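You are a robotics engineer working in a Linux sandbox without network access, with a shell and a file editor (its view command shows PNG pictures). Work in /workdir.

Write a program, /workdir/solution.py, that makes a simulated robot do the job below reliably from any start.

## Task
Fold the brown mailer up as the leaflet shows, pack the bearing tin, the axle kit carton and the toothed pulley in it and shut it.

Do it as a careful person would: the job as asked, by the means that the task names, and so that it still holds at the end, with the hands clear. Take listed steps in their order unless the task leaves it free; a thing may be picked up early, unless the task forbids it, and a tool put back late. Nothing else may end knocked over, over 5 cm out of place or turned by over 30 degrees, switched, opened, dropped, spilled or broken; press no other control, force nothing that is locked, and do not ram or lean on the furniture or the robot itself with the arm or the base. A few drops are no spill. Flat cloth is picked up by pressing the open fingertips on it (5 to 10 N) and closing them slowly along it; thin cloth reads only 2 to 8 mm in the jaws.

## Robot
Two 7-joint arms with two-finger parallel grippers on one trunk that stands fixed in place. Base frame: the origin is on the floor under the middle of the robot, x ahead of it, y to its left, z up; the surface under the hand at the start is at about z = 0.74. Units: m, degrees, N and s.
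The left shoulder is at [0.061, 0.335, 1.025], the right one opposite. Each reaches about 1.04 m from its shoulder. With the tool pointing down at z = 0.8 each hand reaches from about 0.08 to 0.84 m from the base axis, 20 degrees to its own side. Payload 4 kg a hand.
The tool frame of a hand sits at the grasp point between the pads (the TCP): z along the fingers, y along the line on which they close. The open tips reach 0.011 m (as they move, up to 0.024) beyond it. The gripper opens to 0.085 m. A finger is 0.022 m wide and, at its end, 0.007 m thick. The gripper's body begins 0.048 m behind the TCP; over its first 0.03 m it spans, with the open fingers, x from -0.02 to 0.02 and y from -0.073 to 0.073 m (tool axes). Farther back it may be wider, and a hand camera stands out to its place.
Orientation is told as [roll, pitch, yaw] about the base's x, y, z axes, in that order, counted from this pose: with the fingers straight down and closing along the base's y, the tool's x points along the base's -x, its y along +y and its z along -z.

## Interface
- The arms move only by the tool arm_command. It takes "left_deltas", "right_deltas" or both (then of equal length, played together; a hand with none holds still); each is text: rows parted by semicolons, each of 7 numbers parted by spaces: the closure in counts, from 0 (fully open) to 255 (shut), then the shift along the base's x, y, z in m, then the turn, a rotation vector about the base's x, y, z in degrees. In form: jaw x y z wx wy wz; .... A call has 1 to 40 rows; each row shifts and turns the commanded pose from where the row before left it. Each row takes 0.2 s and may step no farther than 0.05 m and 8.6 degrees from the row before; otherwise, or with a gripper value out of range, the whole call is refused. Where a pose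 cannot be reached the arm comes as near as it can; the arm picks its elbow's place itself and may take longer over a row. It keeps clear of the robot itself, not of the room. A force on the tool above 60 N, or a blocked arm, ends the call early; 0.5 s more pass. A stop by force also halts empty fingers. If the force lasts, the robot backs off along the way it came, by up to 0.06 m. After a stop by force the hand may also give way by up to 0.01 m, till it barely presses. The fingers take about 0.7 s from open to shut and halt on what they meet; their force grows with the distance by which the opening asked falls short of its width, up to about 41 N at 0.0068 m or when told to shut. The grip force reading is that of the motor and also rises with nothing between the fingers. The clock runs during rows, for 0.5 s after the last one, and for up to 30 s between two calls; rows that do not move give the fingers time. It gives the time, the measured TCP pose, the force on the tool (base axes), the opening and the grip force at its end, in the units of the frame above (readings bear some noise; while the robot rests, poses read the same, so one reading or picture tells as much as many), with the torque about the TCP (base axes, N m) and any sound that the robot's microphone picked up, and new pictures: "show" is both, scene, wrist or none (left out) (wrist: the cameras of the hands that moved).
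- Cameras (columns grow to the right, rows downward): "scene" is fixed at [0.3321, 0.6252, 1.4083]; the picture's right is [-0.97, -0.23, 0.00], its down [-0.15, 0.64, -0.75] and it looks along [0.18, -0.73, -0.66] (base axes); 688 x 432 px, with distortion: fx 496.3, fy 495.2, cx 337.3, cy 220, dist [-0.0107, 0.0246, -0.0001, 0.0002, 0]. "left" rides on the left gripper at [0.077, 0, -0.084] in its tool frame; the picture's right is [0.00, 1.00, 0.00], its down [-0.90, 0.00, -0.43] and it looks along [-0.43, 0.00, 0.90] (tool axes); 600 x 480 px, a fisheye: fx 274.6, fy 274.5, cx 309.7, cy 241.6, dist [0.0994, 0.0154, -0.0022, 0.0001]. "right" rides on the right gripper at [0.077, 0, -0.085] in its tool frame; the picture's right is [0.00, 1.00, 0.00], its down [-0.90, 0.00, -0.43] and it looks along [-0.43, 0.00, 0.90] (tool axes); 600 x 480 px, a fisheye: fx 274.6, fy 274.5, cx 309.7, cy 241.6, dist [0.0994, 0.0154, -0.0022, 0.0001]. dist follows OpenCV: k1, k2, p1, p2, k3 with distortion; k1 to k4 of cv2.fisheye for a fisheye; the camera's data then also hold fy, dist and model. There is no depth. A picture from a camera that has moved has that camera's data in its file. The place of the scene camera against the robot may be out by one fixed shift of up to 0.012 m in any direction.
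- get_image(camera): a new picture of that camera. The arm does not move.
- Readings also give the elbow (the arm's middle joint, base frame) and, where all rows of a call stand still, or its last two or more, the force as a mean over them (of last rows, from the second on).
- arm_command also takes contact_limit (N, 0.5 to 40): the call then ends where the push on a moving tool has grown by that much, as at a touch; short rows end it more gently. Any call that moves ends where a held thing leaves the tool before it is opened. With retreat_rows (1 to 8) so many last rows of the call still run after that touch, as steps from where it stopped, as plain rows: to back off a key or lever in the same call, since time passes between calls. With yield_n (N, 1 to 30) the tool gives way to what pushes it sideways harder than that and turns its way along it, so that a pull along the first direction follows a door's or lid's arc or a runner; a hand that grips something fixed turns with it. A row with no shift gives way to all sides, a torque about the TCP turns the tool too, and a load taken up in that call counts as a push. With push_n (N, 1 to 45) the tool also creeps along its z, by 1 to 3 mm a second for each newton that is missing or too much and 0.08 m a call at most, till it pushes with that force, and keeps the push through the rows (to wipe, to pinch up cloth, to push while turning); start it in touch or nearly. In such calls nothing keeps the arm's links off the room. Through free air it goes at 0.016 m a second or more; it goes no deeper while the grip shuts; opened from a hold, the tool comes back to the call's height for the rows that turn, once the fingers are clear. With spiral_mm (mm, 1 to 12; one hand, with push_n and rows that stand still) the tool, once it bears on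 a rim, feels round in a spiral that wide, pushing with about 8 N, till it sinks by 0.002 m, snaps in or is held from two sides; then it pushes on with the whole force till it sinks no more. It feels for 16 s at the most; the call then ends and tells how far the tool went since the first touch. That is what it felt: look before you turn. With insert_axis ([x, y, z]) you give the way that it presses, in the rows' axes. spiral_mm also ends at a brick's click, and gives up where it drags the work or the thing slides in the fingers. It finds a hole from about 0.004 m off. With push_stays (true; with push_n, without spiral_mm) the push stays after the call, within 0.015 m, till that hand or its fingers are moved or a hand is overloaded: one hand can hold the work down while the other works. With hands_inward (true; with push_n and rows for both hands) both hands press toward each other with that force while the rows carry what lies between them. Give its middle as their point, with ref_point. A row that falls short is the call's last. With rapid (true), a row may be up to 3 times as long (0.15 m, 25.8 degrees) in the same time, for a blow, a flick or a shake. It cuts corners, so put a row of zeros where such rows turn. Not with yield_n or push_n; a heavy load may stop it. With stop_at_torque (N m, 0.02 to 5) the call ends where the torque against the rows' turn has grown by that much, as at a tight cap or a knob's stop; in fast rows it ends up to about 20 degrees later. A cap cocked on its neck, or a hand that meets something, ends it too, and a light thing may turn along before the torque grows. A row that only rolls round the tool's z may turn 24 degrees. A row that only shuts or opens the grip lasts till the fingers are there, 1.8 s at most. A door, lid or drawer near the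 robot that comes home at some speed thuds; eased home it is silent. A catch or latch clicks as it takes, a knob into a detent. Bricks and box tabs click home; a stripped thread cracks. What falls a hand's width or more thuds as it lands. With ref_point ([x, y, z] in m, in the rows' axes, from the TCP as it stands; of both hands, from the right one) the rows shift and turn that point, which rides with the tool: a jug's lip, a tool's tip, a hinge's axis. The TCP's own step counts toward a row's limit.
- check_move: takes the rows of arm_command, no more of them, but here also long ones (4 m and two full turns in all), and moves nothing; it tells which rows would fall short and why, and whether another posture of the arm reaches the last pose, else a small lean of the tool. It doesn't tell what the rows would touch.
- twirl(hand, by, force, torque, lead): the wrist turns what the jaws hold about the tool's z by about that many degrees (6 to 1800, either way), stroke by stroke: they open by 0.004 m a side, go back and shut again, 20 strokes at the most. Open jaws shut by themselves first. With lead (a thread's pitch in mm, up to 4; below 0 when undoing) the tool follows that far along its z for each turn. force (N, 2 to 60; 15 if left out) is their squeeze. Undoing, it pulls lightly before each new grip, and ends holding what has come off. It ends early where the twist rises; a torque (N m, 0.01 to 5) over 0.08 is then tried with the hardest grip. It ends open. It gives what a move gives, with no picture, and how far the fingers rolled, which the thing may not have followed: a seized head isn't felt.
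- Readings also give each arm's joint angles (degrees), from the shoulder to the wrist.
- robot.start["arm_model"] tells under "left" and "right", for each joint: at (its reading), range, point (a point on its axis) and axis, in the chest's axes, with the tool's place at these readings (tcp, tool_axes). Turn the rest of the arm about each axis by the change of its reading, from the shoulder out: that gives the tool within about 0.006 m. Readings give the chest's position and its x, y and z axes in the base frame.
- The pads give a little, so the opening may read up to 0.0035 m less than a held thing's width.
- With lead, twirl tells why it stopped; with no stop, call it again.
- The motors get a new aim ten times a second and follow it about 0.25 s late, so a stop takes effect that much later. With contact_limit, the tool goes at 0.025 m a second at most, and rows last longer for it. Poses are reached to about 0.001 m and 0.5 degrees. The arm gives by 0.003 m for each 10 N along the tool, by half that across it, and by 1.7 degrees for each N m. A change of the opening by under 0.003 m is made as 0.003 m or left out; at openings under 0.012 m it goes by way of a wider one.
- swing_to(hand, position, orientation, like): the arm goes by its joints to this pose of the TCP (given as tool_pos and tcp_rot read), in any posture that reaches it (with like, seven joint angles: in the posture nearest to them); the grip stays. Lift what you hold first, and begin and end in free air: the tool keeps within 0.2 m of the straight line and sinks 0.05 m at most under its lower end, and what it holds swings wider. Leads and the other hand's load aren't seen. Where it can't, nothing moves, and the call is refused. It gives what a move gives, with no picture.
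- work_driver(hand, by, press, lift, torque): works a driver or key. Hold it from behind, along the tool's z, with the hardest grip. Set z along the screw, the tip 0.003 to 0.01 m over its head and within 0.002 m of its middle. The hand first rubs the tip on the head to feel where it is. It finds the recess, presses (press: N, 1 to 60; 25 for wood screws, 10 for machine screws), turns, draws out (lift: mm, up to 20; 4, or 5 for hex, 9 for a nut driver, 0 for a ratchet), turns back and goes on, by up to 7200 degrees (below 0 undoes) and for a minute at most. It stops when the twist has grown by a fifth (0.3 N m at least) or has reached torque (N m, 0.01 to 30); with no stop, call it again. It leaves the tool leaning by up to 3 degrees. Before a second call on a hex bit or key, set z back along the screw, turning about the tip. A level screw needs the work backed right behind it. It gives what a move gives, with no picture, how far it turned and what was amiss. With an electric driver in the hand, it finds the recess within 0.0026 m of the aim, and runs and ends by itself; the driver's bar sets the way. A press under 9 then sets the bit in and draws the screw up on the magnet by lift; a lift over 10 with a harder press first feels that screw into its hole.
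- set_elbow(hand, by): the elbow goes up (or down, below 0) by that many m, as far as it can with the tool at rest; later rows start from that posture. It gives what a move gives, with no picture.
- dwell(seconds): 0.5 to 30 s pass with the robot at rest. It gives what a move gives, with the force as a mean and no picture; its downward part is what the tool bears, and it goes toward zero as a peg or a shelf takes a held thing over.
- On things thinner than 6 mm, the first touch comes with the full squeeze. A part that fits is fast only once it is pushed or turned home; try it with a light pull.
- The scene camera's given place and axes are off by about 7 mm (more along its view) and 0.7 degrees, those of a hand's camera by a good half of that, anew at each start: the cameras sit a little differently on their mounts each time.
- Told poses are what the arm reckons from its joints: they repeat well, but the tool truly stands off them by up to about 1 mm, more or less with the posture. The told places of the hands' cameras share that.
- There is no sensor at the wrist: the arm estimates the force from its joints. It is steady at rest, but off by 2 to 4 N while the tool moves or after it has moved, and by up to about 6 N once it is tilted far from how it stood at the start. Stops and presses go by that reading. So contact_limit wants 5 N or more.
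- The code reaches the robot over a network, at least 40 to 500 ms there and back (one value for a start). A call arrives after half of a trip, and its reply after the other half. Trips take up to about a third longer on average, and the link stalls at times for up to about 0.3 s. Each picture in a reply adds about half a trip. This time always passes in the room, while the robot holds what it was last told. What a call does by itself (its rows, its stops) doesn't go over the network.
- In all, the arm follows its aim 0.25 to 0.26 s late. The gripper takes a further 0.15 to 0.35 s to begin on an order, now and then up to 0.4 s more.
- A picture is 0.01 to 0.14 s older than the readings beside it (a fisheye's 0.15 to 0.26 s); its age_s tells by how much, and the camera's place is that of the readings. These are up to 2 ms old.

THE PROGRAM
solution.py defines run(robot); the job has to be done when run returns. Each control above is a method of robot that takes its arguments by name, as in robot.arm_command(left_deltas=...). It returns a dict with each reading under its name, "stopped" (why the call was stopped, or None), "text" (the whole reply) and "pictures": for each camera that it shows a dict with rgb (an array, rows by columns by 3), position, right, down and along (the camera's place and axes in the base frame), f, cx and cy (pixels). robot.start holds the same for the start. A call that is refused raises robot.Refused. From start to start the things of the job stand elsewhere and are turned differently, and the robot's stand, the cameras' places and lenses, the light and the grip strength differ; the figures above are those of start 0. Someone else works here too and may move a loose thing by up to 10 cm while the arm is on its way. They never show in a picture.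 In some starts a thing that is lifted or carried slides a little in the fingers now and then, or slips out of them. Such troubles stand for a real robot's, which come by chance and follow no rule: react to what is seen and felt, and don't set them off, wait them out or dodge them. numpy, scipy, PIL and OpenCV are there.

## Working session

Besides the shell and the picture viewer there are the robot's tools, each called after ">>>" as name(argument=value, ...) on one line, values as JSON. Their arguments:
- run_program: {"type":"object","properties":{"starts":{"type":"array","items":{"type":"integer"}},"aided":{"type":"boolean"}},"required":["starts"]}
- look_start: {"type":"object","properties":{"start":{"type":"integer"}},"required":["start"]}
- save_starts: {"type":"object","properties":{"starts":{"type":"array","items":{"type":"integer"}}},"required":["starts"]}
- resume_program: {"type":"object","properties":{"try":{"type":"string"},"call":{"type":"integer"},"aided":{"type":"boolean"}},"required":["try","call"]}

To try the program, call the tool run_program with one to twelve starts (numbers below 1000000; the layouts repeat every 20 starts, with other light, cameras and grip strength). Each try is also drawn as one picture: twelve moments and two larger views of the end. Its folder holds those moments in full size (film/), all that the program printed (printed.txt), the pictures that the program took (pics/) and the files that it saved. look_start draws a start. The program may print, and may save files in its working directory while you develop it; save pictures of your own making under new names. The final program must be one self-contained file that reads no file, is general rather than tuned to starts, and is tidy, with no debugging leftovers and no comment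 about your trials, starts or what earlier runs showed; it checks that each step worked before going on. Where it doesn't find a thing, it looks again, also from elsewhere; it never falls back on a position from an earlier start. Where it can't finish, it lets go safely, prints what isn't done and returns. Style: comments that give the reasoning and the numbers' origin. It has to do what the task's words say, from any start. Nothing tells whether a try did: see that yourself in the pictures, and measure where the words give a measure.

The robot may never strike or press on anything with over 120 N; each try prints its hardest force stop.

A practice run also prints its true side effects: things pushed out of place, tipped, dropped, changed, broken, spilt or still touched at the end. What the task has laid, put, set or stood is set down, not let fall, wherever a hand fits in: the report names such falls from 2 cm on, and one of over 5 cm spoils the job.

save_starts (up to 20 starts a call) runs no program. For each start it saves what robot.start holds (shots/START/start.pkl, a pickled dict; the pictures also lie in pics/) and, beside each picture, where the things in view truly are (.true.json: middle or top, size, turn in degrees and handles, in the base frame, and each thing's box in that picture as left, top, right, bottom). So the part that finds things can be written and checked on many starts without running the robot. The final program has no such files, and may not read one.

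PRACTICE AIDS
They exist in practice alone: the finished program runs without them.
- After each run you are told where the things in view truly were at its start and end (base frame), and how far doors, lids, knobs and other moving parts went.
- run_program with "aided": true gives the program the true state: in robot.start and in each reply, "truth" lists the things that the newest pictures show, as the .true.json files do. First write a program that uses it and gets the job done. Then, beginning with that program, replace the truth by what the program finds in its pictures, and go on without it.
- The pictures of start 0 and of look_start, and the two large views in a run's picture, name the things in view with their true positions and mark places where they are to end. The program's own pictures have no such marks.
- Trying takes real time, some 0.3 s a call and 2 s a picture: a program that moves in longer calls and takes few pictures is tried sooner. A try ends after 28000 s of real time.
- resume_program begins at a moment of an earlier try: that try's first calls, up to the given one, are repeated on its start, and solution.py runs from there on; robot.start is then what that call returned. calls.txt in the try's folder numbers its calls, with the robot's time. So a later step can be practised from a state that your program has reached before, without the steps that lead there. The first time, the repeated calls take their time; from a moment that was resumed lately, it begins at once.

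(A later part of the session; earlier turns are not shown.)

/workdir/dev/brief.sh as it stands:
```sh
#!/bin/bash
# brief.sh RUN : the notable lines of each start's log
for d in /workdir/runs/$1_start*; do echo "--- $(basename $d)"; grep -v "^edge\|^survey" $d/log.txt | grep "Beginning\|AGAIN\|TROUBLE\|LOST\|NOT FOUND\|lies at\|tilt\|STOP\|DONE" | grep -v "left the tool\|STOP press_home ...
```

>>> run_program(starts=[64,65,66,67,68,69,70,71], aided=true)

```text
start 64: the program ran to its end; ended at 873 s after 387 calls; force stops 0; side effects: none; picture: runs/048_start64/film.png
truly, at the start (base frame, m): brown mailer middle [0.435, 0.016, 0.741], turned -5.0 degrees; bearing tin middle [0.354, 0.375, 0.748], turned -66.0 degrees; brown mailer inside top [0.435, 0.02, 0.743], turned -5.0 degrees; axle kit carton middle [0.318, -0.217, 0.748], turned 109.0 degrees; toothed pulley middle [0.406, -0.261, 0.748], turned -117.0 degrees; brown mailer right lid wing middle [0.552, 0.187, 0.741], turned to 0.0 degrees (shut 90.0, open 0.0); brown mailer lid middle [0.45, 0.196, 0.741], turned to -0.0 degrees (shut 90.0, open 0.0); brown mailer right back ear middle [0.552, 0.096, 0.741], turned to 0.0 degrees (shut 90.0, open 0.0); brown mailer back wall middle [0.442, 0.107, 0.741], turned to -0.0 degrees (shut 90.0, open 0.0); brown mailer tuck flap middle [0.456, 0.281, 0.741], turned to -0.0 degrees (shut 90.0, open 0.0); brown mailer right outer wall middle [0.558, 0.006, 0.741], turned to -0.0 degrees (shut 90.0, open 0.0); brown mailer left lid wing middle [0.347, 0.204, 0.741], turned to 0.0 degrees (shut 90.0, open 0.0); brown mailer right wall top middle [0.595, 0.003, 0.741], turned to 0.0 degrees (shut 90.0, open 0.0); brown mailer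 left back ear middle [0.333, 0.114, 0.741], turned to 0.0 degrees (shut 90.0, open 0.0); brown mailer right inner wall middle [0.633, 0.0, 0.741], turned to 0.0 degrees (shut 90.0, open 0.0); mailer leaflet middle [0.832, 0.111, 0.873], turned -100.0 degrees
truly, at the end (base frame, m): brown mailer left wall top middle [0.47, 0.08, 0.81], turned to 90.8 degrees (shut 90.0, open 0.0); brown mailer right wall top middle [0.465, -0.091, 0.811], turned to 90.0 degrees (shut 90.0, open 0.0); brown mailer left outer wall middle [0.47, 0.083, 0.776], turned to 89.6 degrees (shut 90.0, open 0.0); brown mailer right outer wall middle [0.464, -0.094, 0.776], turned to 89.6 degrees (shut 90.0, open 0.0); brown mailer left inner wall middle [0.47, 0.076, 0.776], turned to 88.6 degrees (shut 90.0, open 0.0); brown mailer right lid wing middle [0.466, -0.083, 0.783], turned to 89.2 degrees (shut 90.0, open 0.0); brown mailer right front ear middle [0.433, -0.089, 0.775], turned to 89.5 degrees (shut 90.0, open 0.0); brown mailer left lid wing middle [0.471, 0.07, 0.783], turned to 94.1 degrees (shut 90.0, open 0.0); brown mailer right inner wall middle [0.465, -0.087, 0.777], turned to 89.5 degrees (shut 90.0, open 0.0); brown mailer lid middle [0.468, -0.005, 0.808], turned to 91.5 degrees (shut 90.0, open 0.0); brown mailer tuck flap middle [0.413, -0.004, 0.775], turned to 88.2 degrees (shut 90.0, open 0.0); brown mailer front wall middle [0.41, -0.004, 0.776], turned to 89.4 degrees (shut 90.0, open 0.0); brown mailer back wall middle [0.523, -0.007, 0.776], turned to 90.9 degrees (shut 90.0, open 0.0); mailer leaflet middle [0.832, 0.111, 0.873], turned -100.0 degrees
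truly, parts that move: brown mailer right lid wing turns from 90 (shut) to 0 (open) degrees: 0 at the start, 0 to 154.9 on the way, 89.2 at the end; brown mailer lid turns from 90 (shut) to 0 (open) degrees: -0 at the start, -1 to 91.5 on the way, 91.5 at the end; brown mailer right back ear turns from 90 (shut) to 0 (open) degrees: 0 at the start, -25.3 to 157.4 on the way, 89.5 at the end; brown mailer back wall turns from 90 (shut) to 0 (open) degrees: -0 at the start, -0 to 144.8 on the way, 90.9 at the end; brown mailer tuck flap turns from 90 (shut) to 0 (open) degrees: -0 at the start, -0 to 121.4 on the way, 88.2 at the end; brown mailer right outer wall turns from 90 (shut) to 0 (open) degrees: -0 at the start, -0 to 90.1 on the way, 89.6 at the end; brown mailer left lid wing turns from 90 (shut) to 0 (open) degrees: 0 at the start, 0 to 158.3 on the way, 94.1 at the end; brown mailer right wall top turns from 90 (shut) to 0 (open) degrees: 0 at the start, -0.4 to 92 on the way, 90 at the end
DONE

start 65: the program ran to its end; ended at 864 s after 373 calls; force stops 0; side effects: none; picture: runs/048_start65/film.png
truly, at the start (base frame, m): brown mailer middle [0.524, 0.109, 0.741], turned -156.0 degrees; bearing tin middle [0.456, 0.397, 0.748], turned -64.0 degrees; brown mailer inside top [0.526, 0.105, 0.743], turned -156.0 degrees; axle kit carton middle [0.396, -0.254, 0.748], turned 134.0 degrees; toothed pulley middle [0.505, -0.194, 0.748], turned -82.0 degrees; brown mailer left front ear middle [0.588, 0.236, 0.741], turned to -0.0 degrees (shut 90.0, open 0.0); brown mailer front wall middle [0.487, 0.192, 0.741], turned to 0.0 degrees (shut 90.0, open 0.0); brown mailer left outer wall middle [0.637, 0.159, 0.741],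 turned to -0.0 degrees (shut 90.0, open 0.0); brown mailer left wall top middle [0.671, 0.175, 0.741], turned to 0.0 degrees (shut 90.0, open 0.0); brown mailer left inner wall middle [0.705, 0.19, 0.741], turned to 0.0 degrees (shut 90.0, open 0.0); brown mailer right front ear middle [0.387, 0.146, 0.741], turned to -0.0 degrees (shut 90.0, open 0.0); brown mailer left back ear middle [0.661, 0.072, 0.741], turned to 0.0 degrees (shut 90.0, open 0.0); brown mailer right lid wing middle [0.504, -0.098, 0.741], turned to 0.0 degrees (shut 90.0, open 0.0); brown mailer back wall middle [0.562, 0.026, 0.741], turned to -0.0 degrees (shut 90.0, open 0.0); brown mailer right outer wall middle [0.412, 0.059, 0.741], turned to -0.0 degrees (shut 90.0, open 0.0); brown mailer tuck flap middle [0.633, -0.134, 0.741], turned to -0.0 degrees (shut 90.0, open 0.0)
truly, at the end (base frame, m): brown mailer middle [0.475, -0.015, 0.741], turned -91.0 degrees; brown mailer left wall top middle [0.476, 0.07, 0.81], turned to 90.5 degrees (shut 90.0, open 0.0); brown mailer right wall top middle [0.474, -0.1, 0.811], turned to 89.9 degrees (shut 90.0, open 0.0); brown mailer left outer wall middle [0.476, 0.074, 0.776], turned to 89.6 degrees (shut 90.0, open 0.0); brown mailer left inner wall middle [0.476, 0.067, 0.776], turned to 88.9 degrees (shut 90.0, open 0.0); brown mailer left lid wing middle [0.478, 0.061, 0.783], turned to 92.2 degrees (shut 90.0, open 0.0); brown mailer right outer wall middle [0.474, -0.103, 0.776], turned to 89.6 degrees (shut 90.0, open 0.0); brown mailer right inner wall middle [0.474, -0.096, 0.777], turned to 89.5 degrees (shut 90.0, open 0.0); brown mailer right lid wing middle [0.475, -0.09, 0.783], turned to 93.4 degrees (shut 90.0, open 0.0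); brown mailer lid middle [0.475, -0.015, 0.808], turned to 91.5 degrees (shut 90.0, open 0.0); brown mailer tuck flap middle [0.421, -0.014, 0.775], turned to 88.1 degrees (shut 90.0, open 0.0); brown mailer front wall middle [0.418, -0.014, 0.776], turned to 89.4 degrees (shut 90.0, open 0.0); brown mailer back wall middle [0.531, -0.016, 0.776], turned to 90.9 degrees (shut 90.0, open 0.0)
truly, parts that move: brown mailer left front ear turns from 90 (shut) to 0 (open) degrees: -0 at the start, -18.7 to 167.8 on the way, 89.8 at the end; brown mailer front wall turns from 90 (shut) to 0 (open) degrees: 0 at the start, 0 to 144.7 on the way, 89.4 at the end; brown mailer left outer wall turns from 90 (shut) to 0 (open) degrees: -0 at the start, -1.3 to 90.4 on the way, 89.6 at the end; brown mailer left wall top turns from 90 (shut) to 0 (open) degrees: 0 at the start, -0.4 to 98.8 on the way, 90.5 at the end; brown mailer left inner wall turns from 90 (shut) to 0 (open) degrees: 0 at the start, 0 to 108.2 on the way, 88.9 at the end; brown mailer right front ear turns from 90 (shut) to 0 (open) degrees: -0 at the start, -25.1 to 164.7 on the way, 89.5 at the end; brown mailer left back ear turns from 90 (shut) to 0 (open) degrees: 0 at the start, -19 to 162.9 on the way, 91.1 at the end; brown mailer right lid wing turns from 90 (shut) to 0 (open) degrees: 0 at the start, 0 to 157.5 on the way, 93.4 at the end
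DONE

start 66: the program ran to its end; ended at 918 s after 364 calls; force stops 0; side effects: none; picture: runs/048_start66/film.png
truly, at the start (base frame, m): brown mailer middle [0.514, -0.091, 0.741], turned -119.0 degrees; bearing tin middle [0.473, 0.263, 0.748], turned -96.0 degrees; brown mailer inside top [0.517, -0.093, 0.743], turned -119.0 degrees; axle kit carton middle [0.485, -0.393, 0.748], turned 66.0 degrees; toothed pulley middle [0.585, -0.37, 0.748], turned -58.0 degrees; brown mailer left front ear middle [0.489, 0.049, 0.741], turned to -0.0 degrees (shut 90.0, open 0.0); brown mailer left wall top middle [0.592, 0.049, 0.741], turned to 0.0 degrees (shut 90.0, open 0.0); brown mailer left inner wall middle [0.611, 0.082, 0.741], turned to 0.0 degrees (shut 90.0, open 0.0); brown mailer left outer wall middle [0.574, 0.016, 0.741], turned to -0.0 degrees (shut 90.0, open 0.0); brown mailer left back ear middle [0.646, -0.039, 0.741], turned to 0.0 degrees (shut 90.0, open 0.0); brown mailer front wall middle [0.434, -0.047, 0.741], turned to 0.0 degrees (shut 90.0, open 0.0); brown mailer back wall middle [0.593, -0.136, 0.741], turned to -0.0 degrees (shut 90.0, open 0.0); brown mailer right inner wall middle [0.417, -0.264, 0.741], turned to 0.0 degrees (shut 90.0, open 0.0); brown mailer left lid wing middle [0.721, -0.09, 0.741], turned to 0.0 degrees (shut 90.0, open 0.0); brown mailer right lid wing middle [0.621, -0.269, 0.741], turned to 0.0 degrees (shut 90.0, open 0.0); brown mailer right back ear middle [0.538, -0.231, 0.741], turned to 0.0 degrees (shut 90.0, open 0.0)
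truly, at the end (base frame, m): brown mailer left wall top middle [0.476, 0.079, 0.81], turned to 90.8 degrees (shut 90.0, open 0.0); brown mailer right wall top middle [0.473, -0.092, 0.811], turned to 90.3 degrees (shut 90.0, open 0.0); brown mailer left outer wall middle [0.476, 0.082, 0.776], turned to 89.6 degrees (shut 90.0, open 0.0); brown mailer left inner wall middle [0.476, 0.075, 0.776], turned to 88.6 degrees (shut 90.0, open 0.0); brown mailer left lid wing middle [0.478, 0.069, 0.783], turned to 92.8 degrees (shut 90.0, open 0.0); brown mailer right outer wall middle [0.473, -0.095, 0.776], turned to 89.6 degrees (shut 90.0, open 0.0); brown mailer right lid wing middle [0.475, -0.084, 0.783], turned to 89.2 degrees (shut 90.0, open 0.0); brown mailer right inner wall middle [0.473, -0.088, 0.777], turned to 89.1 degrees (shut 90.0, open 0.0); brown mailer lid middle [0.475, -0.006, 0.808], turned to 91.5 degrees (shut 90.0, open 0.0); brown mailer front wall middle [0.418, -0.005, 0.776], turned to 89.4 degrees (shut 90.0, open 0.0); brown mailer back wall middle [0.531, -0.007, 0.776], turned to 90.9 degrees (shut 90.0, open 0.0)
truly, parts that move: brown mailer left front ear turns from 90 (shut) to 0 (open) degrees: -0 at the start, -17.3 to 168.4 on the way, 89.8 at the end; brown mailer left wall top turns from 90 (shut) to 0 (open) degrees: 0 at the start, -0.4 to 98.9 on the way, 90.8 at the end; brown mailer left inner wall turns from 90 (shut) to 0 (open) degrees: 0 at the start, 0 to 108.2 on the way, 88.6 at the end; brown mailer left outer wall turns from 90 (shut) to 0 (open) degrees: -0 at the start, -1.8 to 90.4 on the way, 89.6 at the end; brown mailer left back ear turns from 90 (shut) to 0 (open) degrees: 0 at the start, -18.1 to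 164.5 on the way, 91.1 at the end; brown mailer front wall turns from 90 (shut) to 0 (open) degrees: 0 at the start, 0 to 144.2 on the way, 89.4 at the end; brown mailer back wall turns from 90 (shut) to 0 (open) degrees: -0 at the start, -0.1 to 144.2 on the way, 90.9 at the end; brown mailer right inner wall turns from 90 (shut) to 0 (open) degrees: 0 at the start, 0 to 112.4 on the way, 89.1 at the end
DONE

start 67: the program ran to its end; ended at 1060 s after 421 calls; force stops 0; side effects: none; picture: runs/048_start67/film.png
truly, at the start (base frame, m): brown mailer middle [0.452, 0.142, 0.741], turned -68.0 degrees; bearing tin middle [0.41, 0.399, 0.748], turned -59.0 degrees; brown mailer inside top [0.456, 0.144, 0.743], turned -68.0 degrees; axle kit carton middle [0.356, -0.185, 0.748], turned -6.0 degrees; toothed pulley middle [0.479, -0.206, 0.748], turned -67.0 degrees; brown mailer right inner wall middle [0.526, -0.041, 0.741], turned to 0.0 degrees (shut 90.0, open 0.0); brown mailer right wall top middle [0.512, -0.007, 0.741], turned to 0.0 degrees (shut 90.0, open 0.0); brown mailer right outer wall middle [0.498, 0.028, 0.741], turned to -0.0 degrees (shut 90.0, open 0.0); brown mailer right front ear middle [0.41, 0.007, 0.741], turned to -0.0 degrees (shut 90.0, open 0.0); brown mailer right back ear middle [0.576, 0.074, 0.741], turned to 0.0 degrees (shut 90.0, open 0.0); brown mailer left back ear middle [0.494, 0.278, 0.741], turned to 0.0 degrees (shut 90.0, open 0.0); brown mailer left inner wall middle [0.378, 0.326, 0.741], turned to 0.0 degrees (shut 90.0, open 0.0); brown mailer left wall top middle [0.392, 0.291, 0.741], turned to 0.0 degrees (shut 90.0, open 0.0); brown mailer left outer wall middle [0.406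, 0.256, 0.741], turned to 0.0 degrees (shut 90.0, open 0.0); brown mailer right lid wing middle [0.658, 0.115, 0.741], turned to 0.0 degrees (shut 90.0, open 0.0); brown mailer left lid wing middle [0.581, 0.305, 0.741], turned to 0.0 degrees (shut 90.0, open 0.0)
truly, at the end (base frame, m): brown mailer left wall top middle [0.476, 0.075, 0.81], turned to 93.6 degrees (shut 90.0, open 0.0); brown mailer right wall top middle [0.474, -0.095, 0.811], turned to 89.8 degrees (shut 90.0, open 0.0); brown mailer left outer wall middle [0.476, 0.079, 0.776], turned to 89.6 degrees (shut 90.0, open 0.0); brown mailer left inner wall middle [0.475, 0.072, 0.776], turned to 85.8 degrees (shut 90.0, open 0.0); brown mailer left lid wing middle [0.477, 0.066, 0.783], turned to 93.2 degrees (shut 90.0, open 0.0); brown mailer right outer wall middle [0.474, -0.098, 0.776], turned to 89.6 degrees (shut 90.0, open 0.0); brown mailer right inner wall middle [0.474, -0.091, 0.777], turned to 89.6 degrees (shut 90.0, open 0.0); brown mailer right lid wing middle [0.476, -0.086, 0.783], turned to 92.0 degrees (shut 90.0, open 0.0); brown mailer lid middle [0.475, -0.01, 0.808], turned to 91.5 degrees (shut 90.0, open 0.0); brown mailer front wall middle [0.418, -0.009, 0.776], turned to 89.4 degrees (shut 90.0, open 0.0); brown mailer back wall middle [0.531, -0.01, 0.776], turned to 90.9 degrees (shut 90.0, open 0.0); mailer leaflet middle [0.852, 0.153, 0.873], turned -89.0 degrees
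truly, parts that move: brown mailer right inner wall turns from 90 (shut) to 0 (open) degrees: 0 at the start, 0 to 113 on the way, 89.6 at the end; brown mailer right wall top turns from 90 (shut) to 0 (open) degrees: 0 at the start, -0.3 to 91.7 on the way, 89.8 at the end; brown mailer right outer wall turns from 90 (shut) to 0 (open) degrees: -0 at the start, -0 to 90.3 on the way, 89.6 at the end; brown mailer right front ear turns from 90 (shut) to 0 (open) degrees: -0 at the start, -25.5 to 162.1 on the way, 89.5 at the end; brown mailer right back ear turns from 90 (shut) to 0 (open) degrees: 0 at the start, -25.4 to 159 on the way, 89.5 at the end; brown mailer left back ear turns from 90 (shut) to 0 (open) degrees: 0 at the start, -18.5 to 164.2 on the way, 90.7 at the end; brown mailer left inner wall turns from 90 (shut) to 0 (open) degrees: 0 at the start, 0 to 109.1 on the way, 85.8 at the end; brown mailer left wall top turns from 90 (shut) to 0 (open) degrees: 0 at the start, -0.4 to 98.7 on the way, 93.6 at the end
DONE

start 68: the program ran to its end; ended at 1363 s after 652 calls; force stops 0; side effects: spares mailer left side is still touched; spares mailer left roll is still touched; spares mailer left inner is still touched; spares mailer left dust is still touched; picture: runs/048_start68/film.png
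truly, at the start (base frame, m): brown mailer middle [0.401, -0.146, 0.741], turned -42.0 degrees; bearing tin middle [0.325, 0.238, 0.748], turned -79.0 degrees; brown mailer inside top [0.404, -0.143, 0.743], turned -42.0 degrees; axle kit carton middle [0.325, -0.444, 0.748], turned -83.0 degrees; toothed pulley middle [0.426, -0.4, 0.748], turned -69.0 degrees; brown mailer left back ear middle [0.379, -0.006, 0.741], turned to 0.0 degrees (shut 90.0, open 0.0); brown mailer left lid wing middle [0.445, 0.057, 0.741], turned to 0.0 degrees (shut 90.0, open 0.0); brown mailer left outer wall middle [0.309, -0.064, 0.741], turned to -0.0 degrees (shut 90.0, open 0.0); brown mailer left wall top middle [0.281, -0.038, 0.741], turned to 0.0 degrees (shut 90.0, open 0.0); brown mailer back wall middle [0.462, -0.078, 0.741], turned to -0.0 degrees (shut 90.0, open 0.0); brown mailer left inner wall middle [0.253, -0.014, 0.741], turned to 0.0 degrees (shut 90.0, open 0.0); brown mailer lid middle [0.521, -0.011, 0.741], turned to -0.0 degrees (shut 90.0, open 0.0); brown mailer right front ear middle [0.423, -0.286, 0.741], turned to -0.0 degrees (shut 90.0, open 0.0); brown mailer right inner wall middle [0.549, -0.278, 0.741], turned to 0.0 degrees (shut 90.0, open 0.0); brown mailer left front ear middle [0.259, -0.139, 0.741], turned to -0.0 degrees (shut 90.0, open 0.0); brown mailer right wall top middle [0.521, -0.253, 0.741], turned to 0.0 degrees (shut 90.0, open 0.0)
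truly, at the end (base frame, m): brown mailer middle [0.385, -0.065, 0.741], turned -93.0 degrees; axle kit carton middle [0.383, -0.111, 0.751], turned -178.0 degrees; toothed pulley middle [0.357, -0.039, 0.751], turned 7.0 degrees; brown mailer left wall top middle [0.389, 0.019, 0.81], turned to 94.1 degrees (shut 90.0, open 0.0); brown mailer left front ear middle [0.358, 0.021, 0.775], turned to 90.0 degrees (shut 90.0, open 0.0); brown mailer left outer wall middle [0.39, 0.023, 0.776], turned to 90.3 degrees (shut 90.0, open 0.0); brown mailer left inner wall middle [0.389, 0.016, 0.776], turned to 85.3 degrees (shut 90.0, open 0.0); brown mailer left lid wing middle [0.39, 0.006, 0.835], turned to 103.1 degrees (shut 90.0, open 0.0); brown mailer front wall middle [0.328, -0.062, 0.776], turned to 89.4 degrees (shut 90.0, open 0.0); brown mailer lid middle [0.405, -0.066, 0.852], turned to 41.9 degrees (shut 90.0, open 0.0); brown mailer tuck flap middle [0.341, -0.063, 0.879], turned to 74.2 degrees (shut 90.0, open 0.0); brown mailer back wall middle [0.442, -0.068, 0.776], turned to 89.7 degrees (shut 90.0, open 0.0); brown mailer right lid wing middle [0.382, -0.143, 0.834], turned to 88.7 degrees (shut 90.0, open 0.0); brown mailer right wall top middle [0.381, -0.15, 0.811], turned to 88.8 degrees (shut 90.0, open 0.0); brown mailer right outer wall middle [0.381, -0.154, 0.776], turned to 89.6 degrees (shut 90.0, open 0.0); brown mailer right inner wall middle [0.381, -0.147, 0.777], turned to 90.6 degrees (shut 90.0, open 0.0)
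truly, parts that move: brown mailer left back ear turns from 90 (shut) to 0 (open) degrees: 0 at the start, -18.9 to 163.3 on the way, 89.5 at the end; brown mailer left lid wing turns from 90 (shut) to 0 (open) degrees: 0 at the start, 0 to 155.8 on the way, 103.1 at the end; brown mailer left outer wall turns from 90 (shut) to 0 (open) degrees: -0 at the start, -1.9 to 90.4 on the way, 90.3 at the end; brown mailer left wall top turns from 90 (shut) to 0 (open) degrees: 0 at the start, -0.4 to 99 on the way, 94.1 at the end; brown mailer back wall turns from 90 (shut) to 0 (open) degrees: -0 at the start, -0 to 144.5 on the way, 89.7 at the end; brown mailer left inner wall turns from 90 (shut) to 0 (open) degrees: 0 at the start, 0 to 109.3 on the way, 85.3 at the end; brown mailer lid turns from 90 (shut) to 0 (open) degrees: -0 at the start, -1.1 to 78.1 on the way, 41.9 at the end; brown mailer right front ear turns from 90 (shut) to 0 (open) degrees: -0 at the start, -25.8 to 163.2 on the way, 89.5 at the end
TROUBLE in shut the lid the left hand came down -7 mm off the card

start 69: the program ran to its end; ended at 959 s after 372 calls; force stops 0; side effects: none; picture: runs/048_start69/film.png
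truly, at the start (base frame, m): brown mailer middle [0.447, -0.094, 0.741], turned -58.0 degrees; bearing tin middle [0.447, 0.2, 0.748], turned -105.0 degrees; brown mailer inside top [0.45, -0.092, 0.743], turned -58.0 degrees; axle kit carton middle [0.441, -0.357, 0.748], turned 47.0 degrees; toothed pulley middle [0.527, -0.395, 0.748], turned -79.0 degrees; brown mailer left back ear middle [0.463, 0.047, 0.741], turned to 0.0 degrees (shut 90.0, open 0.0); brown mailer left outer wall middle [0.381, 0.009, 0.741], turned to -0.0 degrees (shut 90.0, open 0.0); brown mailer left lid wing middle [0.544, 0.089, 0.741], turned to 0.0 degrees (shut 90.0, open 0.0); brown mailer left wall top middle [0.361, 0.041, 0.741], turned to 0.0 degrees (shut 90.0, open 0.0); brown mailer left inner wall middle [0.341, 0.073, 0.741], turned to 0.0 degrees (shut 90.0, open 0.0); brown mailer back wall middle [0.524, -0.046, 0.741], turned to -0.0 degrees (shut 90.0, open 0.0); brown mailer lid middle [0.599, 0.002, 0.741], turned to -0.0 degrees (shut 90.0, open 0.0); brown mailer left front ear middle [0.312, -0.05, 0.741], turned to -0.0 degrees (shut 90.0, open 0.0); brown mailer tuck flap middle [0.671, 0.048, 0.741], turned to -0.0 degrees (shut 90.0, open 0.0); brown mailer front wall middle [0.37, -0.143, 0.741], turned to 0.0 degrees (shut 90.0, open 0.0); brown mailer right inner wall middle [0.553, -0.262, 0.741], turned to 0.0 degrees (shut 90.0, open 0.0)
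truly, at the end (base frame, m): brown mailer left wall top middle [0.476, 0.076, 0.81], turned to 93.5 degrees (shut 90.0, open 0.0); brown mailer right wall top middle [0.475, -0.094, 0.81], turned to 90.6 degrees (shut 90.0, open 0.0); brown mailer left outer wall middle [0.476, 0.08, 0.776], turned to 89.6 degrees (shut 90.0, open 0.0); brown mailer left inner wall middle [0.476, 0.073, 0.776], turned to 85.8 degrees (shut 90.0, open 0.0); brown mailer right outer wall middle [0.475, -0.097, 0.776], turned to 89.6 degrees (shut 90.0, open 0.0); brown mailer left lid wing middle [0.478, 0.067, 0.783], turned to 92.9 degrees (shut 90.0, open 0.0); brown mailer right inner wall middle [0.475, -0.09, 0.776], turned to 88.9 degrees (shut 90.0, open 0.0); brown mailer right lid wing middle [0.477, -0.085, 0.783], turned to 92.4 degrees (shut 90.0, open 0.0); brown mailer lid middle [0.476, -0.009, 0.808], turned to 91.5 degrees (shut 90.0, open 0.0); brown mailer tuck flap middle [0.422, -0.009, 0.775], turned to 88.1 degrees (shut 90.0, open 0.0); brown mailer front wall middle [0.419, -0.009, 0.776], turned to 89.4 degrees (shut 90.0, open 0.0); brown mailer back wall middle [0.531, -0.009, 0.776], turned to 90.9 degrees (shut 90.0, open 0.0)
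truly, parts that move: brown mailer left back ear turns from 90 (shut) to 0 (open) degrees: 0 at the start, -20.6 to 162.2 on the way, 91 at the end; brown mailer left outer wall turns from 90 (shut) to 0 (open) degrees: -0 at the start, -1 to 90.4 on the way, 89.6 at the end; brown mailer left lid wing turns from 90 (shut) to 0 (open) degrees: 0 at the start, 0 to 156.1 on the way, 92.9 at the end; brown mailer left wall top turns from 90 (shut) to 0 (open) degrees: 0 at the start, -0.4 to 98.8 on the way, 93.5 at the end; brown mailer left inner wall turns from 90 (shut) to 0 (open) degrees: 0 at the start, 0 to 107.3 on the way, 85.8 at the end; brown mailer back wall turns from 90 (shut) to 0 (open) degrees: -0 at the start, -0.1 to 145.1 on the way, 90.9 at the end; brown mailer lid turns from 90 (shut) to 0 (open) degrees: -0 at the start, -0.7 to 91.5 on the way, 91.5 at the end; brown mailer left front ear turns from 90 (shut) to 0 (open) degrees: -0 at the start, -19 to 167.9 on the way, 89.9 at the end
DONE

start 70: the program ran to its end; ended at 870 s after 373 calls; force stops 0; side effects: none; picture: runs/048_start70/film.png
truly, at the start (base frame, m): brown mailer middle [0.463, 0.014, 0.741], turned -86.0 degrees; bearing tin middle [0.413, 0.362, 0.748], turned -91.0 degrees; brown mailer inside top [0.467, 0.014, 0.743], turned -86.0 degrees; axle kit carton middle [0.434, -0.305, 0.748], turned -79.0 degrees; toothed pulley middle [0.547, -0.26, 0.748], turned -85.0 degrees; brown mailer left inner wall middle [0.448, 0.212, 0.741], turned to 0.0 degrees (shut 90.0, open 0.0); brown mailer left wall top middle [0.451, 0.175, 0.741], turned to 0.0 degrees (shut 90.0, open 0.0); brown mailer left outer wall middle [0.454, 0.137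, 0.741], turned to -0.0 degrees (shut 90.0, open 0.0); brown mailer left back ear middle [0.544, 0.13, 0.741], turned to 0.0 degrees (shut 90.0, open 0.0); brown mailer left front ear middle [0.365, 0.117, 0.741], turned to -0.0 degrees (shut 90.0, open 0.0); brown mailer left lid wing middle [0.635, 0.13, 0.741], turned to 0.0 degrees (shut 90.0, open 0.0); brown mailer back wall middle [0.554, 0.021, 0.741], turned to -0.0 degrees (shut 90.0, open 0.0); brown mailer right wall top middle [0.474, -0.146, 0.741], turned to 0.0 degrees (shut 90.0, open 0.0); brown mailer right inner wall middle [0.477, -0.183, 0.741], turned to 0.0 degrees (shut 90.0, open 0.0); brown mailer lid middle [0.643, 0.027, 0.741], turned to -0.0 degrees (shut 90.0, open 0.0); brown mailer right outer wall middle [0.472, -0.109, 0.741], turned to -0.0 degrees (shut 90.0, open 0.0)
truly, at the end (base frame, m): brown mailer left wall top middle [0.468, 0.077, 0.81], turned to 93.6 degrees (shut 90.0, open 0.0); brown mailer right wall top middle [0.47, -0.093, 0.81], turned to 90.4 degrees (shut 90.0, open 0.0); brown mailer left outer wall middle [0.468, 0.081, 0.776], turned to 89.6 degrees (shut 90.0, open 0.0); brown mailer right outer wall middle [0.47, -0.097, 0.776], turned to 89.6 degrees (shut 90.0, open 0.0); brown mailer left lid wing middle [0.47, 0.068, 0.783], turned to 92.1 degrees (shut 90.0, open 0.0); brown mailer left inner wall middle [0.468, 0.073, 0.776], turned to 85.8 degrees (shut 90.0, open 0.0); brown mailer right lid wing middle [0.472, -0.085, 0.783], turned to 89.2 degrees (shut 90.0, open 0.0); brown mailer right inner wall middle [0.47, -0.089, 0.777], turned to 89.0 degrees (shut 90.0, open 0.0); brown mailer lid middle [0.47, -0.008, 0.808], turned to 91.4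 degrees (shut 90.0, open 0.0); brown mailer front wall middle [0.412, -0.009, 0.776], turned to 89.4 degrees (shut 90.0, open 0.0); brown mailer back wall middle [0.525, -0.007, 0.776], turned to 91.0 degrees (shut 90.0, open 0.0)
truly, parts that move: brown mailer left inner wall turns from 90 (shut) to 0 (open) degrees: 0 at the start, 0 to 108.6 on the way, 85.8 at the end; brown mailer left wall top turns from 90 (shut) to 0 (open) degrees: 0 at the start, -0.4 to 99 on the way, 93.6 at the end; brown mailer left outer wall turns from 90 (shut) to 0 (open) degrees: -0 at the start, -2.7 to 90.4 on the way, 89.6 at the end; brown mailer left back ear turns from 90 (shut) to 0 (open) degrees: 0 at the start, -18.4 to 163.5 on the way, 91 at the end; brown mailer left front ear turns from 90 (shut) to 0 (open) degrees: -0 at the start, -18.8 to 167.9 on the way, 89.8 at the end; brown mailer left lid wing turns from 90 (shut) to 0 (open) degrees: 0 at the start, 0 to 154.9 on the way, 92.1 at the end; brown mailer back wall turns from 90 (shut) to 0 (open) degrees: -0 at the start, -0 to 144.3 on the way, 91 at the end; brown mailer right wall top turns from 90 (shut) to 0 (open) degrees: 0 at the start, -0.3 to 92.3 on the way, 90.4 at the end
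DONE

start 71: the program ran to its end; ended at 884 s after 364 calls; force stops 0; side effects: none; picture: runs/048_start71/film.png
truly, at the start (base frame, m): brown mailer middle [0.405, -0.031, 0.741], turned -112.0 degrees; bearing tin middle [0.331, 0.245, 0.748], turned -93.0 degrees; brown mailer inside top [0.409, -0.032, 0.743], turned -112.0 degrees; axle kit carton middle [0.298, -0.382, 0.748], turned -22.0 degrees; toothed pulley middle [0.4, -0.372, 0.748], turned -92.0 degrees; brown mailer left outer wall middle [0.45, 0.084, 0.741], turned to -0.0 degrees (shut 90.0, open 0.0); brown mailer left back ear middle [0.529, 0.039, 0.741], turned to 0.0 degrees (shut 90.0, open 0.0); brown mailer left wall top middle [0.464, 0.119, 0.741], turned to 0.0 degrees (shut 90.0, open 0.0); brown mailer back wall middle [0.49, -0.064, 0.741], turned to -0.0 degrees (shut 90.0, open 0.0); brown mailer left front ear middle [0.362, 0.105, 0.741], turned to -0.0 degrees (shut 90.0, open 0.0); brown mailer left inner wall middle [0.478, 0.154, 0.741], turned to 0.0 degrees (shut 90.0, open 0.0); brown mailer front wall middle [0.321, 0.003, 0.741], turned to 0.0 degrees (shut 90.0, open 0.0); brown mailer left lid wing middle [0.61, -0.001, 0.741], turned to 0.0 degrees (shut 90.0, open 0.0); brown mailer lid middle [0.573, -0.097, 0.741], turned to -0.0 degrees (shut 90.0, open 0.0); brown mailer right back ear middle [0.448, -0.166, 0.741], turned to 0.0 degrees (shut 90.0, open 0.0); brown mailer right outer wall middle [0.36, -0.145, 0.741], turned to -0.0 degrees (shut 90.0, open 0.0)
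truly, at the end (base frame, m): brown mailer left wall top middle [0.477, 0.074, 0.81], turned to 93.5 degrees (shut 90.0, open 0.0); brown mailer right wall top middle [0.475, -0.096, 0.81], turned to 90.5 degrees (shut 90.0, open 0.0); brown mailer left outer wall middle [0.477, 0.077, 0.776], turned to 89.6 degrees (shut 90.0, open 0.0); brown mailer left inner wall middle [0.477, 0.07, 0.776], turned to 85.8 degrees (shut 90.0, open 0.0); brown mailer left lid wing middle [0.479, 0.065, 0.783], turned to 92.7 degrees (shut 90.0, open 0.0); brown mailer right outer wall middle [0.475, -0.1, 0.776], turned to 89.6 degrees (shut 90.0, open 0.0); brown mailer right inner wall middle [0.475, -0.093, 0.776], turned to 88.9 degrees (shut 90.0, open 0.0); brown mailer right lid wing middle [0.477, -0.087, 0.783], turned to 92.3 degrees (shut 90.0, open 0.0); brown mailer lid middle [0.476, -0.011, 0.808], turned to 91.4 degrees (shut 90.0, open 0.0); brown mailer front wall middle [0.419, -0.01, 0.776], turned to 89.4 degrees (shut 90.0, open 0.0); brown mailer back wall middle [0.532, -0.012, 0.776], turned to 91.0 degrees (shut 90.0, open 0.0); mailer leaflet middle [0.827, -0.075, 0.873], turned -91.0 degrees
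truly, parts that move: brown mailer left outer wall turns from 90 (shut) to 0 (open) degrees: -0 at the start, -3.3 to 90.4 on the way, 89.6 at the end; brown mailer left back ear turns from 90 (shut) to 0 (open) degrees: 0 at the start, -19 to 164.9 on the way, 89.5 at the end; brown mailer left wall top turns from 90 (shut) to 0 (open) degrees: 0 at the start, -0.4 to 99 on the way, 93.5 at the end; brown mailer back wall turns from 90 (shut) to 0 (open) degrees: -0 at the start, -0 to 144.5 on the way, 91 at the end; brown mailer left front ear turns from 90 (shut) to 0 (open) degrees: -0 at the start, -19 to 166.6 on the way, 89.7 at the end; brown mailer left inner wall turns from 90 (shut) to 0 (open) degrees: 0 at the start, 0 to 107.8 on the way, 85.8 at the end; brown mailer front wall turns from 90 (shut) to 0 (open) degrees: 0 at the start, 0 to 144.9 on the way, 89.4 at the end; brown mailer left lid wing turns from 90 (shut) to 0 (open) degrees: 0 at the start, 0 to 156.5 on the way, 92.7 at the end
DONE
```

```bash
cd /workdir; dev/brief.sh 048; sed -n '/== 12/,$p' runs/048_start68/log.txt | sed 's/left_tool_pos.*//' | cut -c1-170 | head -70
```

```text
--- 048_start64
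bearing tin lies at -27.3 30.2 | axle kit carton lies at 36.5 3.3 | #292 lies_inside<pack toot NOT FOUND true (447 19 -31) | toothed pulley lies at -18.4 -17.9 | DONE t=872 | 
--- 048_start65
bearing tin lies at -24.1 31.6 | axle kit carton lies at 39.9 3.6 | toothed pulley lies at -17.3 -19.0 | DONE t=864 | 
--- 048_start66
bearing tin lies at -24.1 30.4 | axle kit carton lies at 39.6 4.1 | toothed pulley lies at -18.5 -17.6 | DONE t=917 | 
--- 048_start67
bearing tin lies at -25.8 31.9 | axle kit carton lies at 38.9 5.9 | toothed pulley lies at -18.6 -18.1 | DONE t=1058 | 
--- 048_start68
bearing tin lies at -22.8 33.0 | axle kit carton lies at 39.0 2.8 | toothed pulley lies at -18.6 -18.0 | Beginning a step again: the left hand came down -11 mm off the card. | Beginning a step again: the lid does not stay shut. | Beginning a step again: the lid does not stay shut. | TROUBLE the left hand came down -7 mm off the card [[-23.7, 57.4, -57.6, 128.1, 54.9, 4.6, 115.8], [-72.7, 76.3, -94.8, 122.7, 43. | 
--- 048_start69
bearing tin lies at -26.3 30.3 | axle kit carton lies at 38.0 1.2 | toothed pulley lies at -17.8 -19.5 | DONE t=958 | 
--- 048_start70
bearing tin lies at -21.5 29.1 | axle kit carton lies at 36.3 5.6 | toothed pulley lies at -19.0 -18.8 | DONE t=870 | 
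--- 048_start71
bearing tin lies at -24.6 30.3 | axle kit carton lies at 39.6 10.3 | #269 lies_inside<pack toot NOT FOUND true (457 20 -9) | toothed pulley lies at -18.8 -16.7 | DONE t=883 | 
== 12 fold the right lid wing t=782 call=288
#290 get_ready<fold_wing 0% (443 -1 -89) err 0.8 -1.3 0.6 
#292 hold_side<fold_wing 0% (443 -1 -90) err 1.3 -1.5 0.4 
#294 fold_wing 0% (443 -3 -90) err 1.4 -1.3 0.4 
wing gap 20.400000000000002
#299 fold_wing peek (443 -3 -90) err 1.4 -1.3 0.4 RLW=0/152
#306 fold_wing 0% (443 -4 -89) err 0.8 -0.6 0.6 RLW=89/89
== 13 fold the left lid wing t=828 call=306
#308 get_ready<fold_wing 0% (443 -4 -89) err 0.8 -0.6 0.6 
#310 hold_side<fold_wing 0% (443 -3 -89) err 0.7 -0.4 0.6 
#312 fold_wing 0% (443 -3 -89) err 0.6 -0.3 0.7 
wing gap 18.4
#317 fold_wing peek (443 -3 -89) err 0.6 -1.3 0.7 LLW=0/156
#324 fold_wing 0% (443 -4 -89) err 0.6 -0.7 0.7 LLW=93/93
== 14 shut the lid t=876 call=324
#326 get_ready<shut 0% (443 -4 -89) err 0.6 -0.7 0.7 
#329 hold_down<tuck_in 0% (443 -3 -89) err 1.2 -0.2 0.5 
#332 tuck_in<shut 0% (444 -5 -90) err 1.7 -1.4 0.2 TF=71
half [2.  0.2 3.9] [-1.8  9.7 18.8]
#336 tuck_in<shut peek (444 -5 -90) err 1.7 -0.4 0.2 BW=90/91 lid=-2/41 TF=71/68
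bent 43.6 43.417868953111416 [-1.7 -0.1  1.9]
#340 tuck_in<shut peek (444 -5 -90) err 1.7 -0.4 0.2 TF=71/122
tucked 44.4 [4.6 0.4 5.1]
#344 tuck_in<shut peek (444 -5 -90) err 1.7 -0.4 0.2 lid=-2/59 TF=71/125
freed [3.  0.3 6.5]
#348 tuck_in<shut peek (444 -5 -90) err 1.7 0.6 0.2 
down [ 8.  -1.9 18.3]
#352 tuck_in<shut peek (444 -5 -90) err 1.7 0.6 0.2 lid=-2/70
#358 tuck_in<shut 0% (440 -10 -90) err 0.0 -1.0 0.0 lid=41/41 TF=75/74 RIW=90/90
#361 hold_down<tuck_in 0% (448 -9 -94) err 1.2 -0.8 0.3 
#364 hold_down<tuck_in 0% (448 -9 -94) err 1.1 -0.8 0.3 
Beginning a step again: the left hand came down -11 mm off the card.
  #368 STOP let_go stopped in row 4 (left hand): the held thing left the tool; the comman
#372 get_ready<shut 0% (445 -3 -94) err 0.1 -0.2 0.7 
#375 hold_down<tuck_in 0% (446 -3 -95) err 0.7 0.1 0.5 
#378 tuck_in<shut 0% (445 -3 -94) err 0.5 -0.3 0.5 
half [ 0.2 -0.1  0.6] [-2.6  7.6 15.9]
#382 tuck_in<shut peek (445 -3 -94) err 0.5 -0.3 0.5 LLW=94/104
bent 44.4 43.417868953111416 [-2.2  0.2  1.1]
#386 tuck_in<shut peek (445 -3 -94) err -0.5 0.7 -0.5 BW=91/88 lid=39/47 TF=75/115
tucked 44.0 [-2.7  0.2  3. ]
#390 tuck_in<shut peek (445 -3 -94) err -0.5 0.7 -0.5 lid=39/67 LLW=94/112
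freed [ 2.7 -1.3  1.9]
#394 tuck_in<shut peek (445 -3 -94) err -0.5 0.7 -0.5 TF=75/105
down [ 4.8 -1.8 14.5]
#398 tuck_in<shut peek (445 -3 -94) err -0.5 0.7 -0.5 lid=39/77 TF=75/100 LLW=94/133
  #400 STOP withdraw<tuck_in stopped in row 3 (left hand): the held thing left the tool; the comman
#405 tuck_in<shut 0% (438 -11 -94) err 0.6 -0.4 -0.1 lid=37/37 TF=75/74 LLW=94/93
#408 hold_down<tuck_in 0% (438 -11 -94) err 1.0 -0.0 -0.3 
#411 tuck_in<shut 0% (438 -11 -94) err 0.9 -0.3 -0.3 
half [ 0.9 -0.4  1.7] [-1.   5.9 13.8]
#415 tuck_in<shut peek (438 -11 -94) err 0.9 -0.3 -0.3 lid=36/44 LLW=94/104
bent 42.0 40.209848391113205 [-4.3 -1.6  1.4]
#419 tuck_in<shut peek (438 -11 -94) err -1.1 0.7 -0.3 lid=36/50 TF=76/115
tucked 40.4 [-3.7  0.9  2.9]
#423 tuck_in<shut peek (438 -11 -94) err -2.1 0.7 -1.3 lid=36/69 LLW=94/112
freed [1.8 0.3 1.6]
#427 tuck_in<shut peek (438 -11 -94) err -1.1 0.7 -1.3 TF=76/103 LLW=94/115
down [ 5. -1. 14.]
#431 tuck_in<shut peek (438 -11 -94) err -1.1 0.7 -1.3 lid=36/78 TF=76/99 LLW=94/133
  #433 STOP withdraw<tuck_in stopped in row 3 (left hand): the held thing left the tool; the comman
#438 tuck_in<shut 0% (431 -19 -94) err 0.6 -0.7 0.6 lid=37/37 TF=75/74 LLW=94/93
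#441 hold_down<tuck_in 0% (431 -18 -95) err 1.1 -0.5 0.4 
#444 tuck_in<shut 0% (431 -19 -95) err 1.0 -0.5 0.4 lid=38/40 LLW=94/98
half [0.8 0.  1.1] [-4.2  7.  15. ]
#448 tuck_in<shut peek (431 -19 -95) err 1.0 -0.5 0.4 lid=38/45 LLW=94/104
bent 41.6 36.93061183230212 [-5.7 -1.4  2.6]
#452 tuck_in<shut peek (431 -19 -95) err -1.0 0.5 -0.6 lid=38/52 TF=75/115
tucked 38.800000000000004 [-5.9  0.1  5.6]
#456 tuck_in<shut peek (431 -19 -95) err -2.0 0.5 -0.6 lid=38/71 RWT=90/89 LLW=94/112
```

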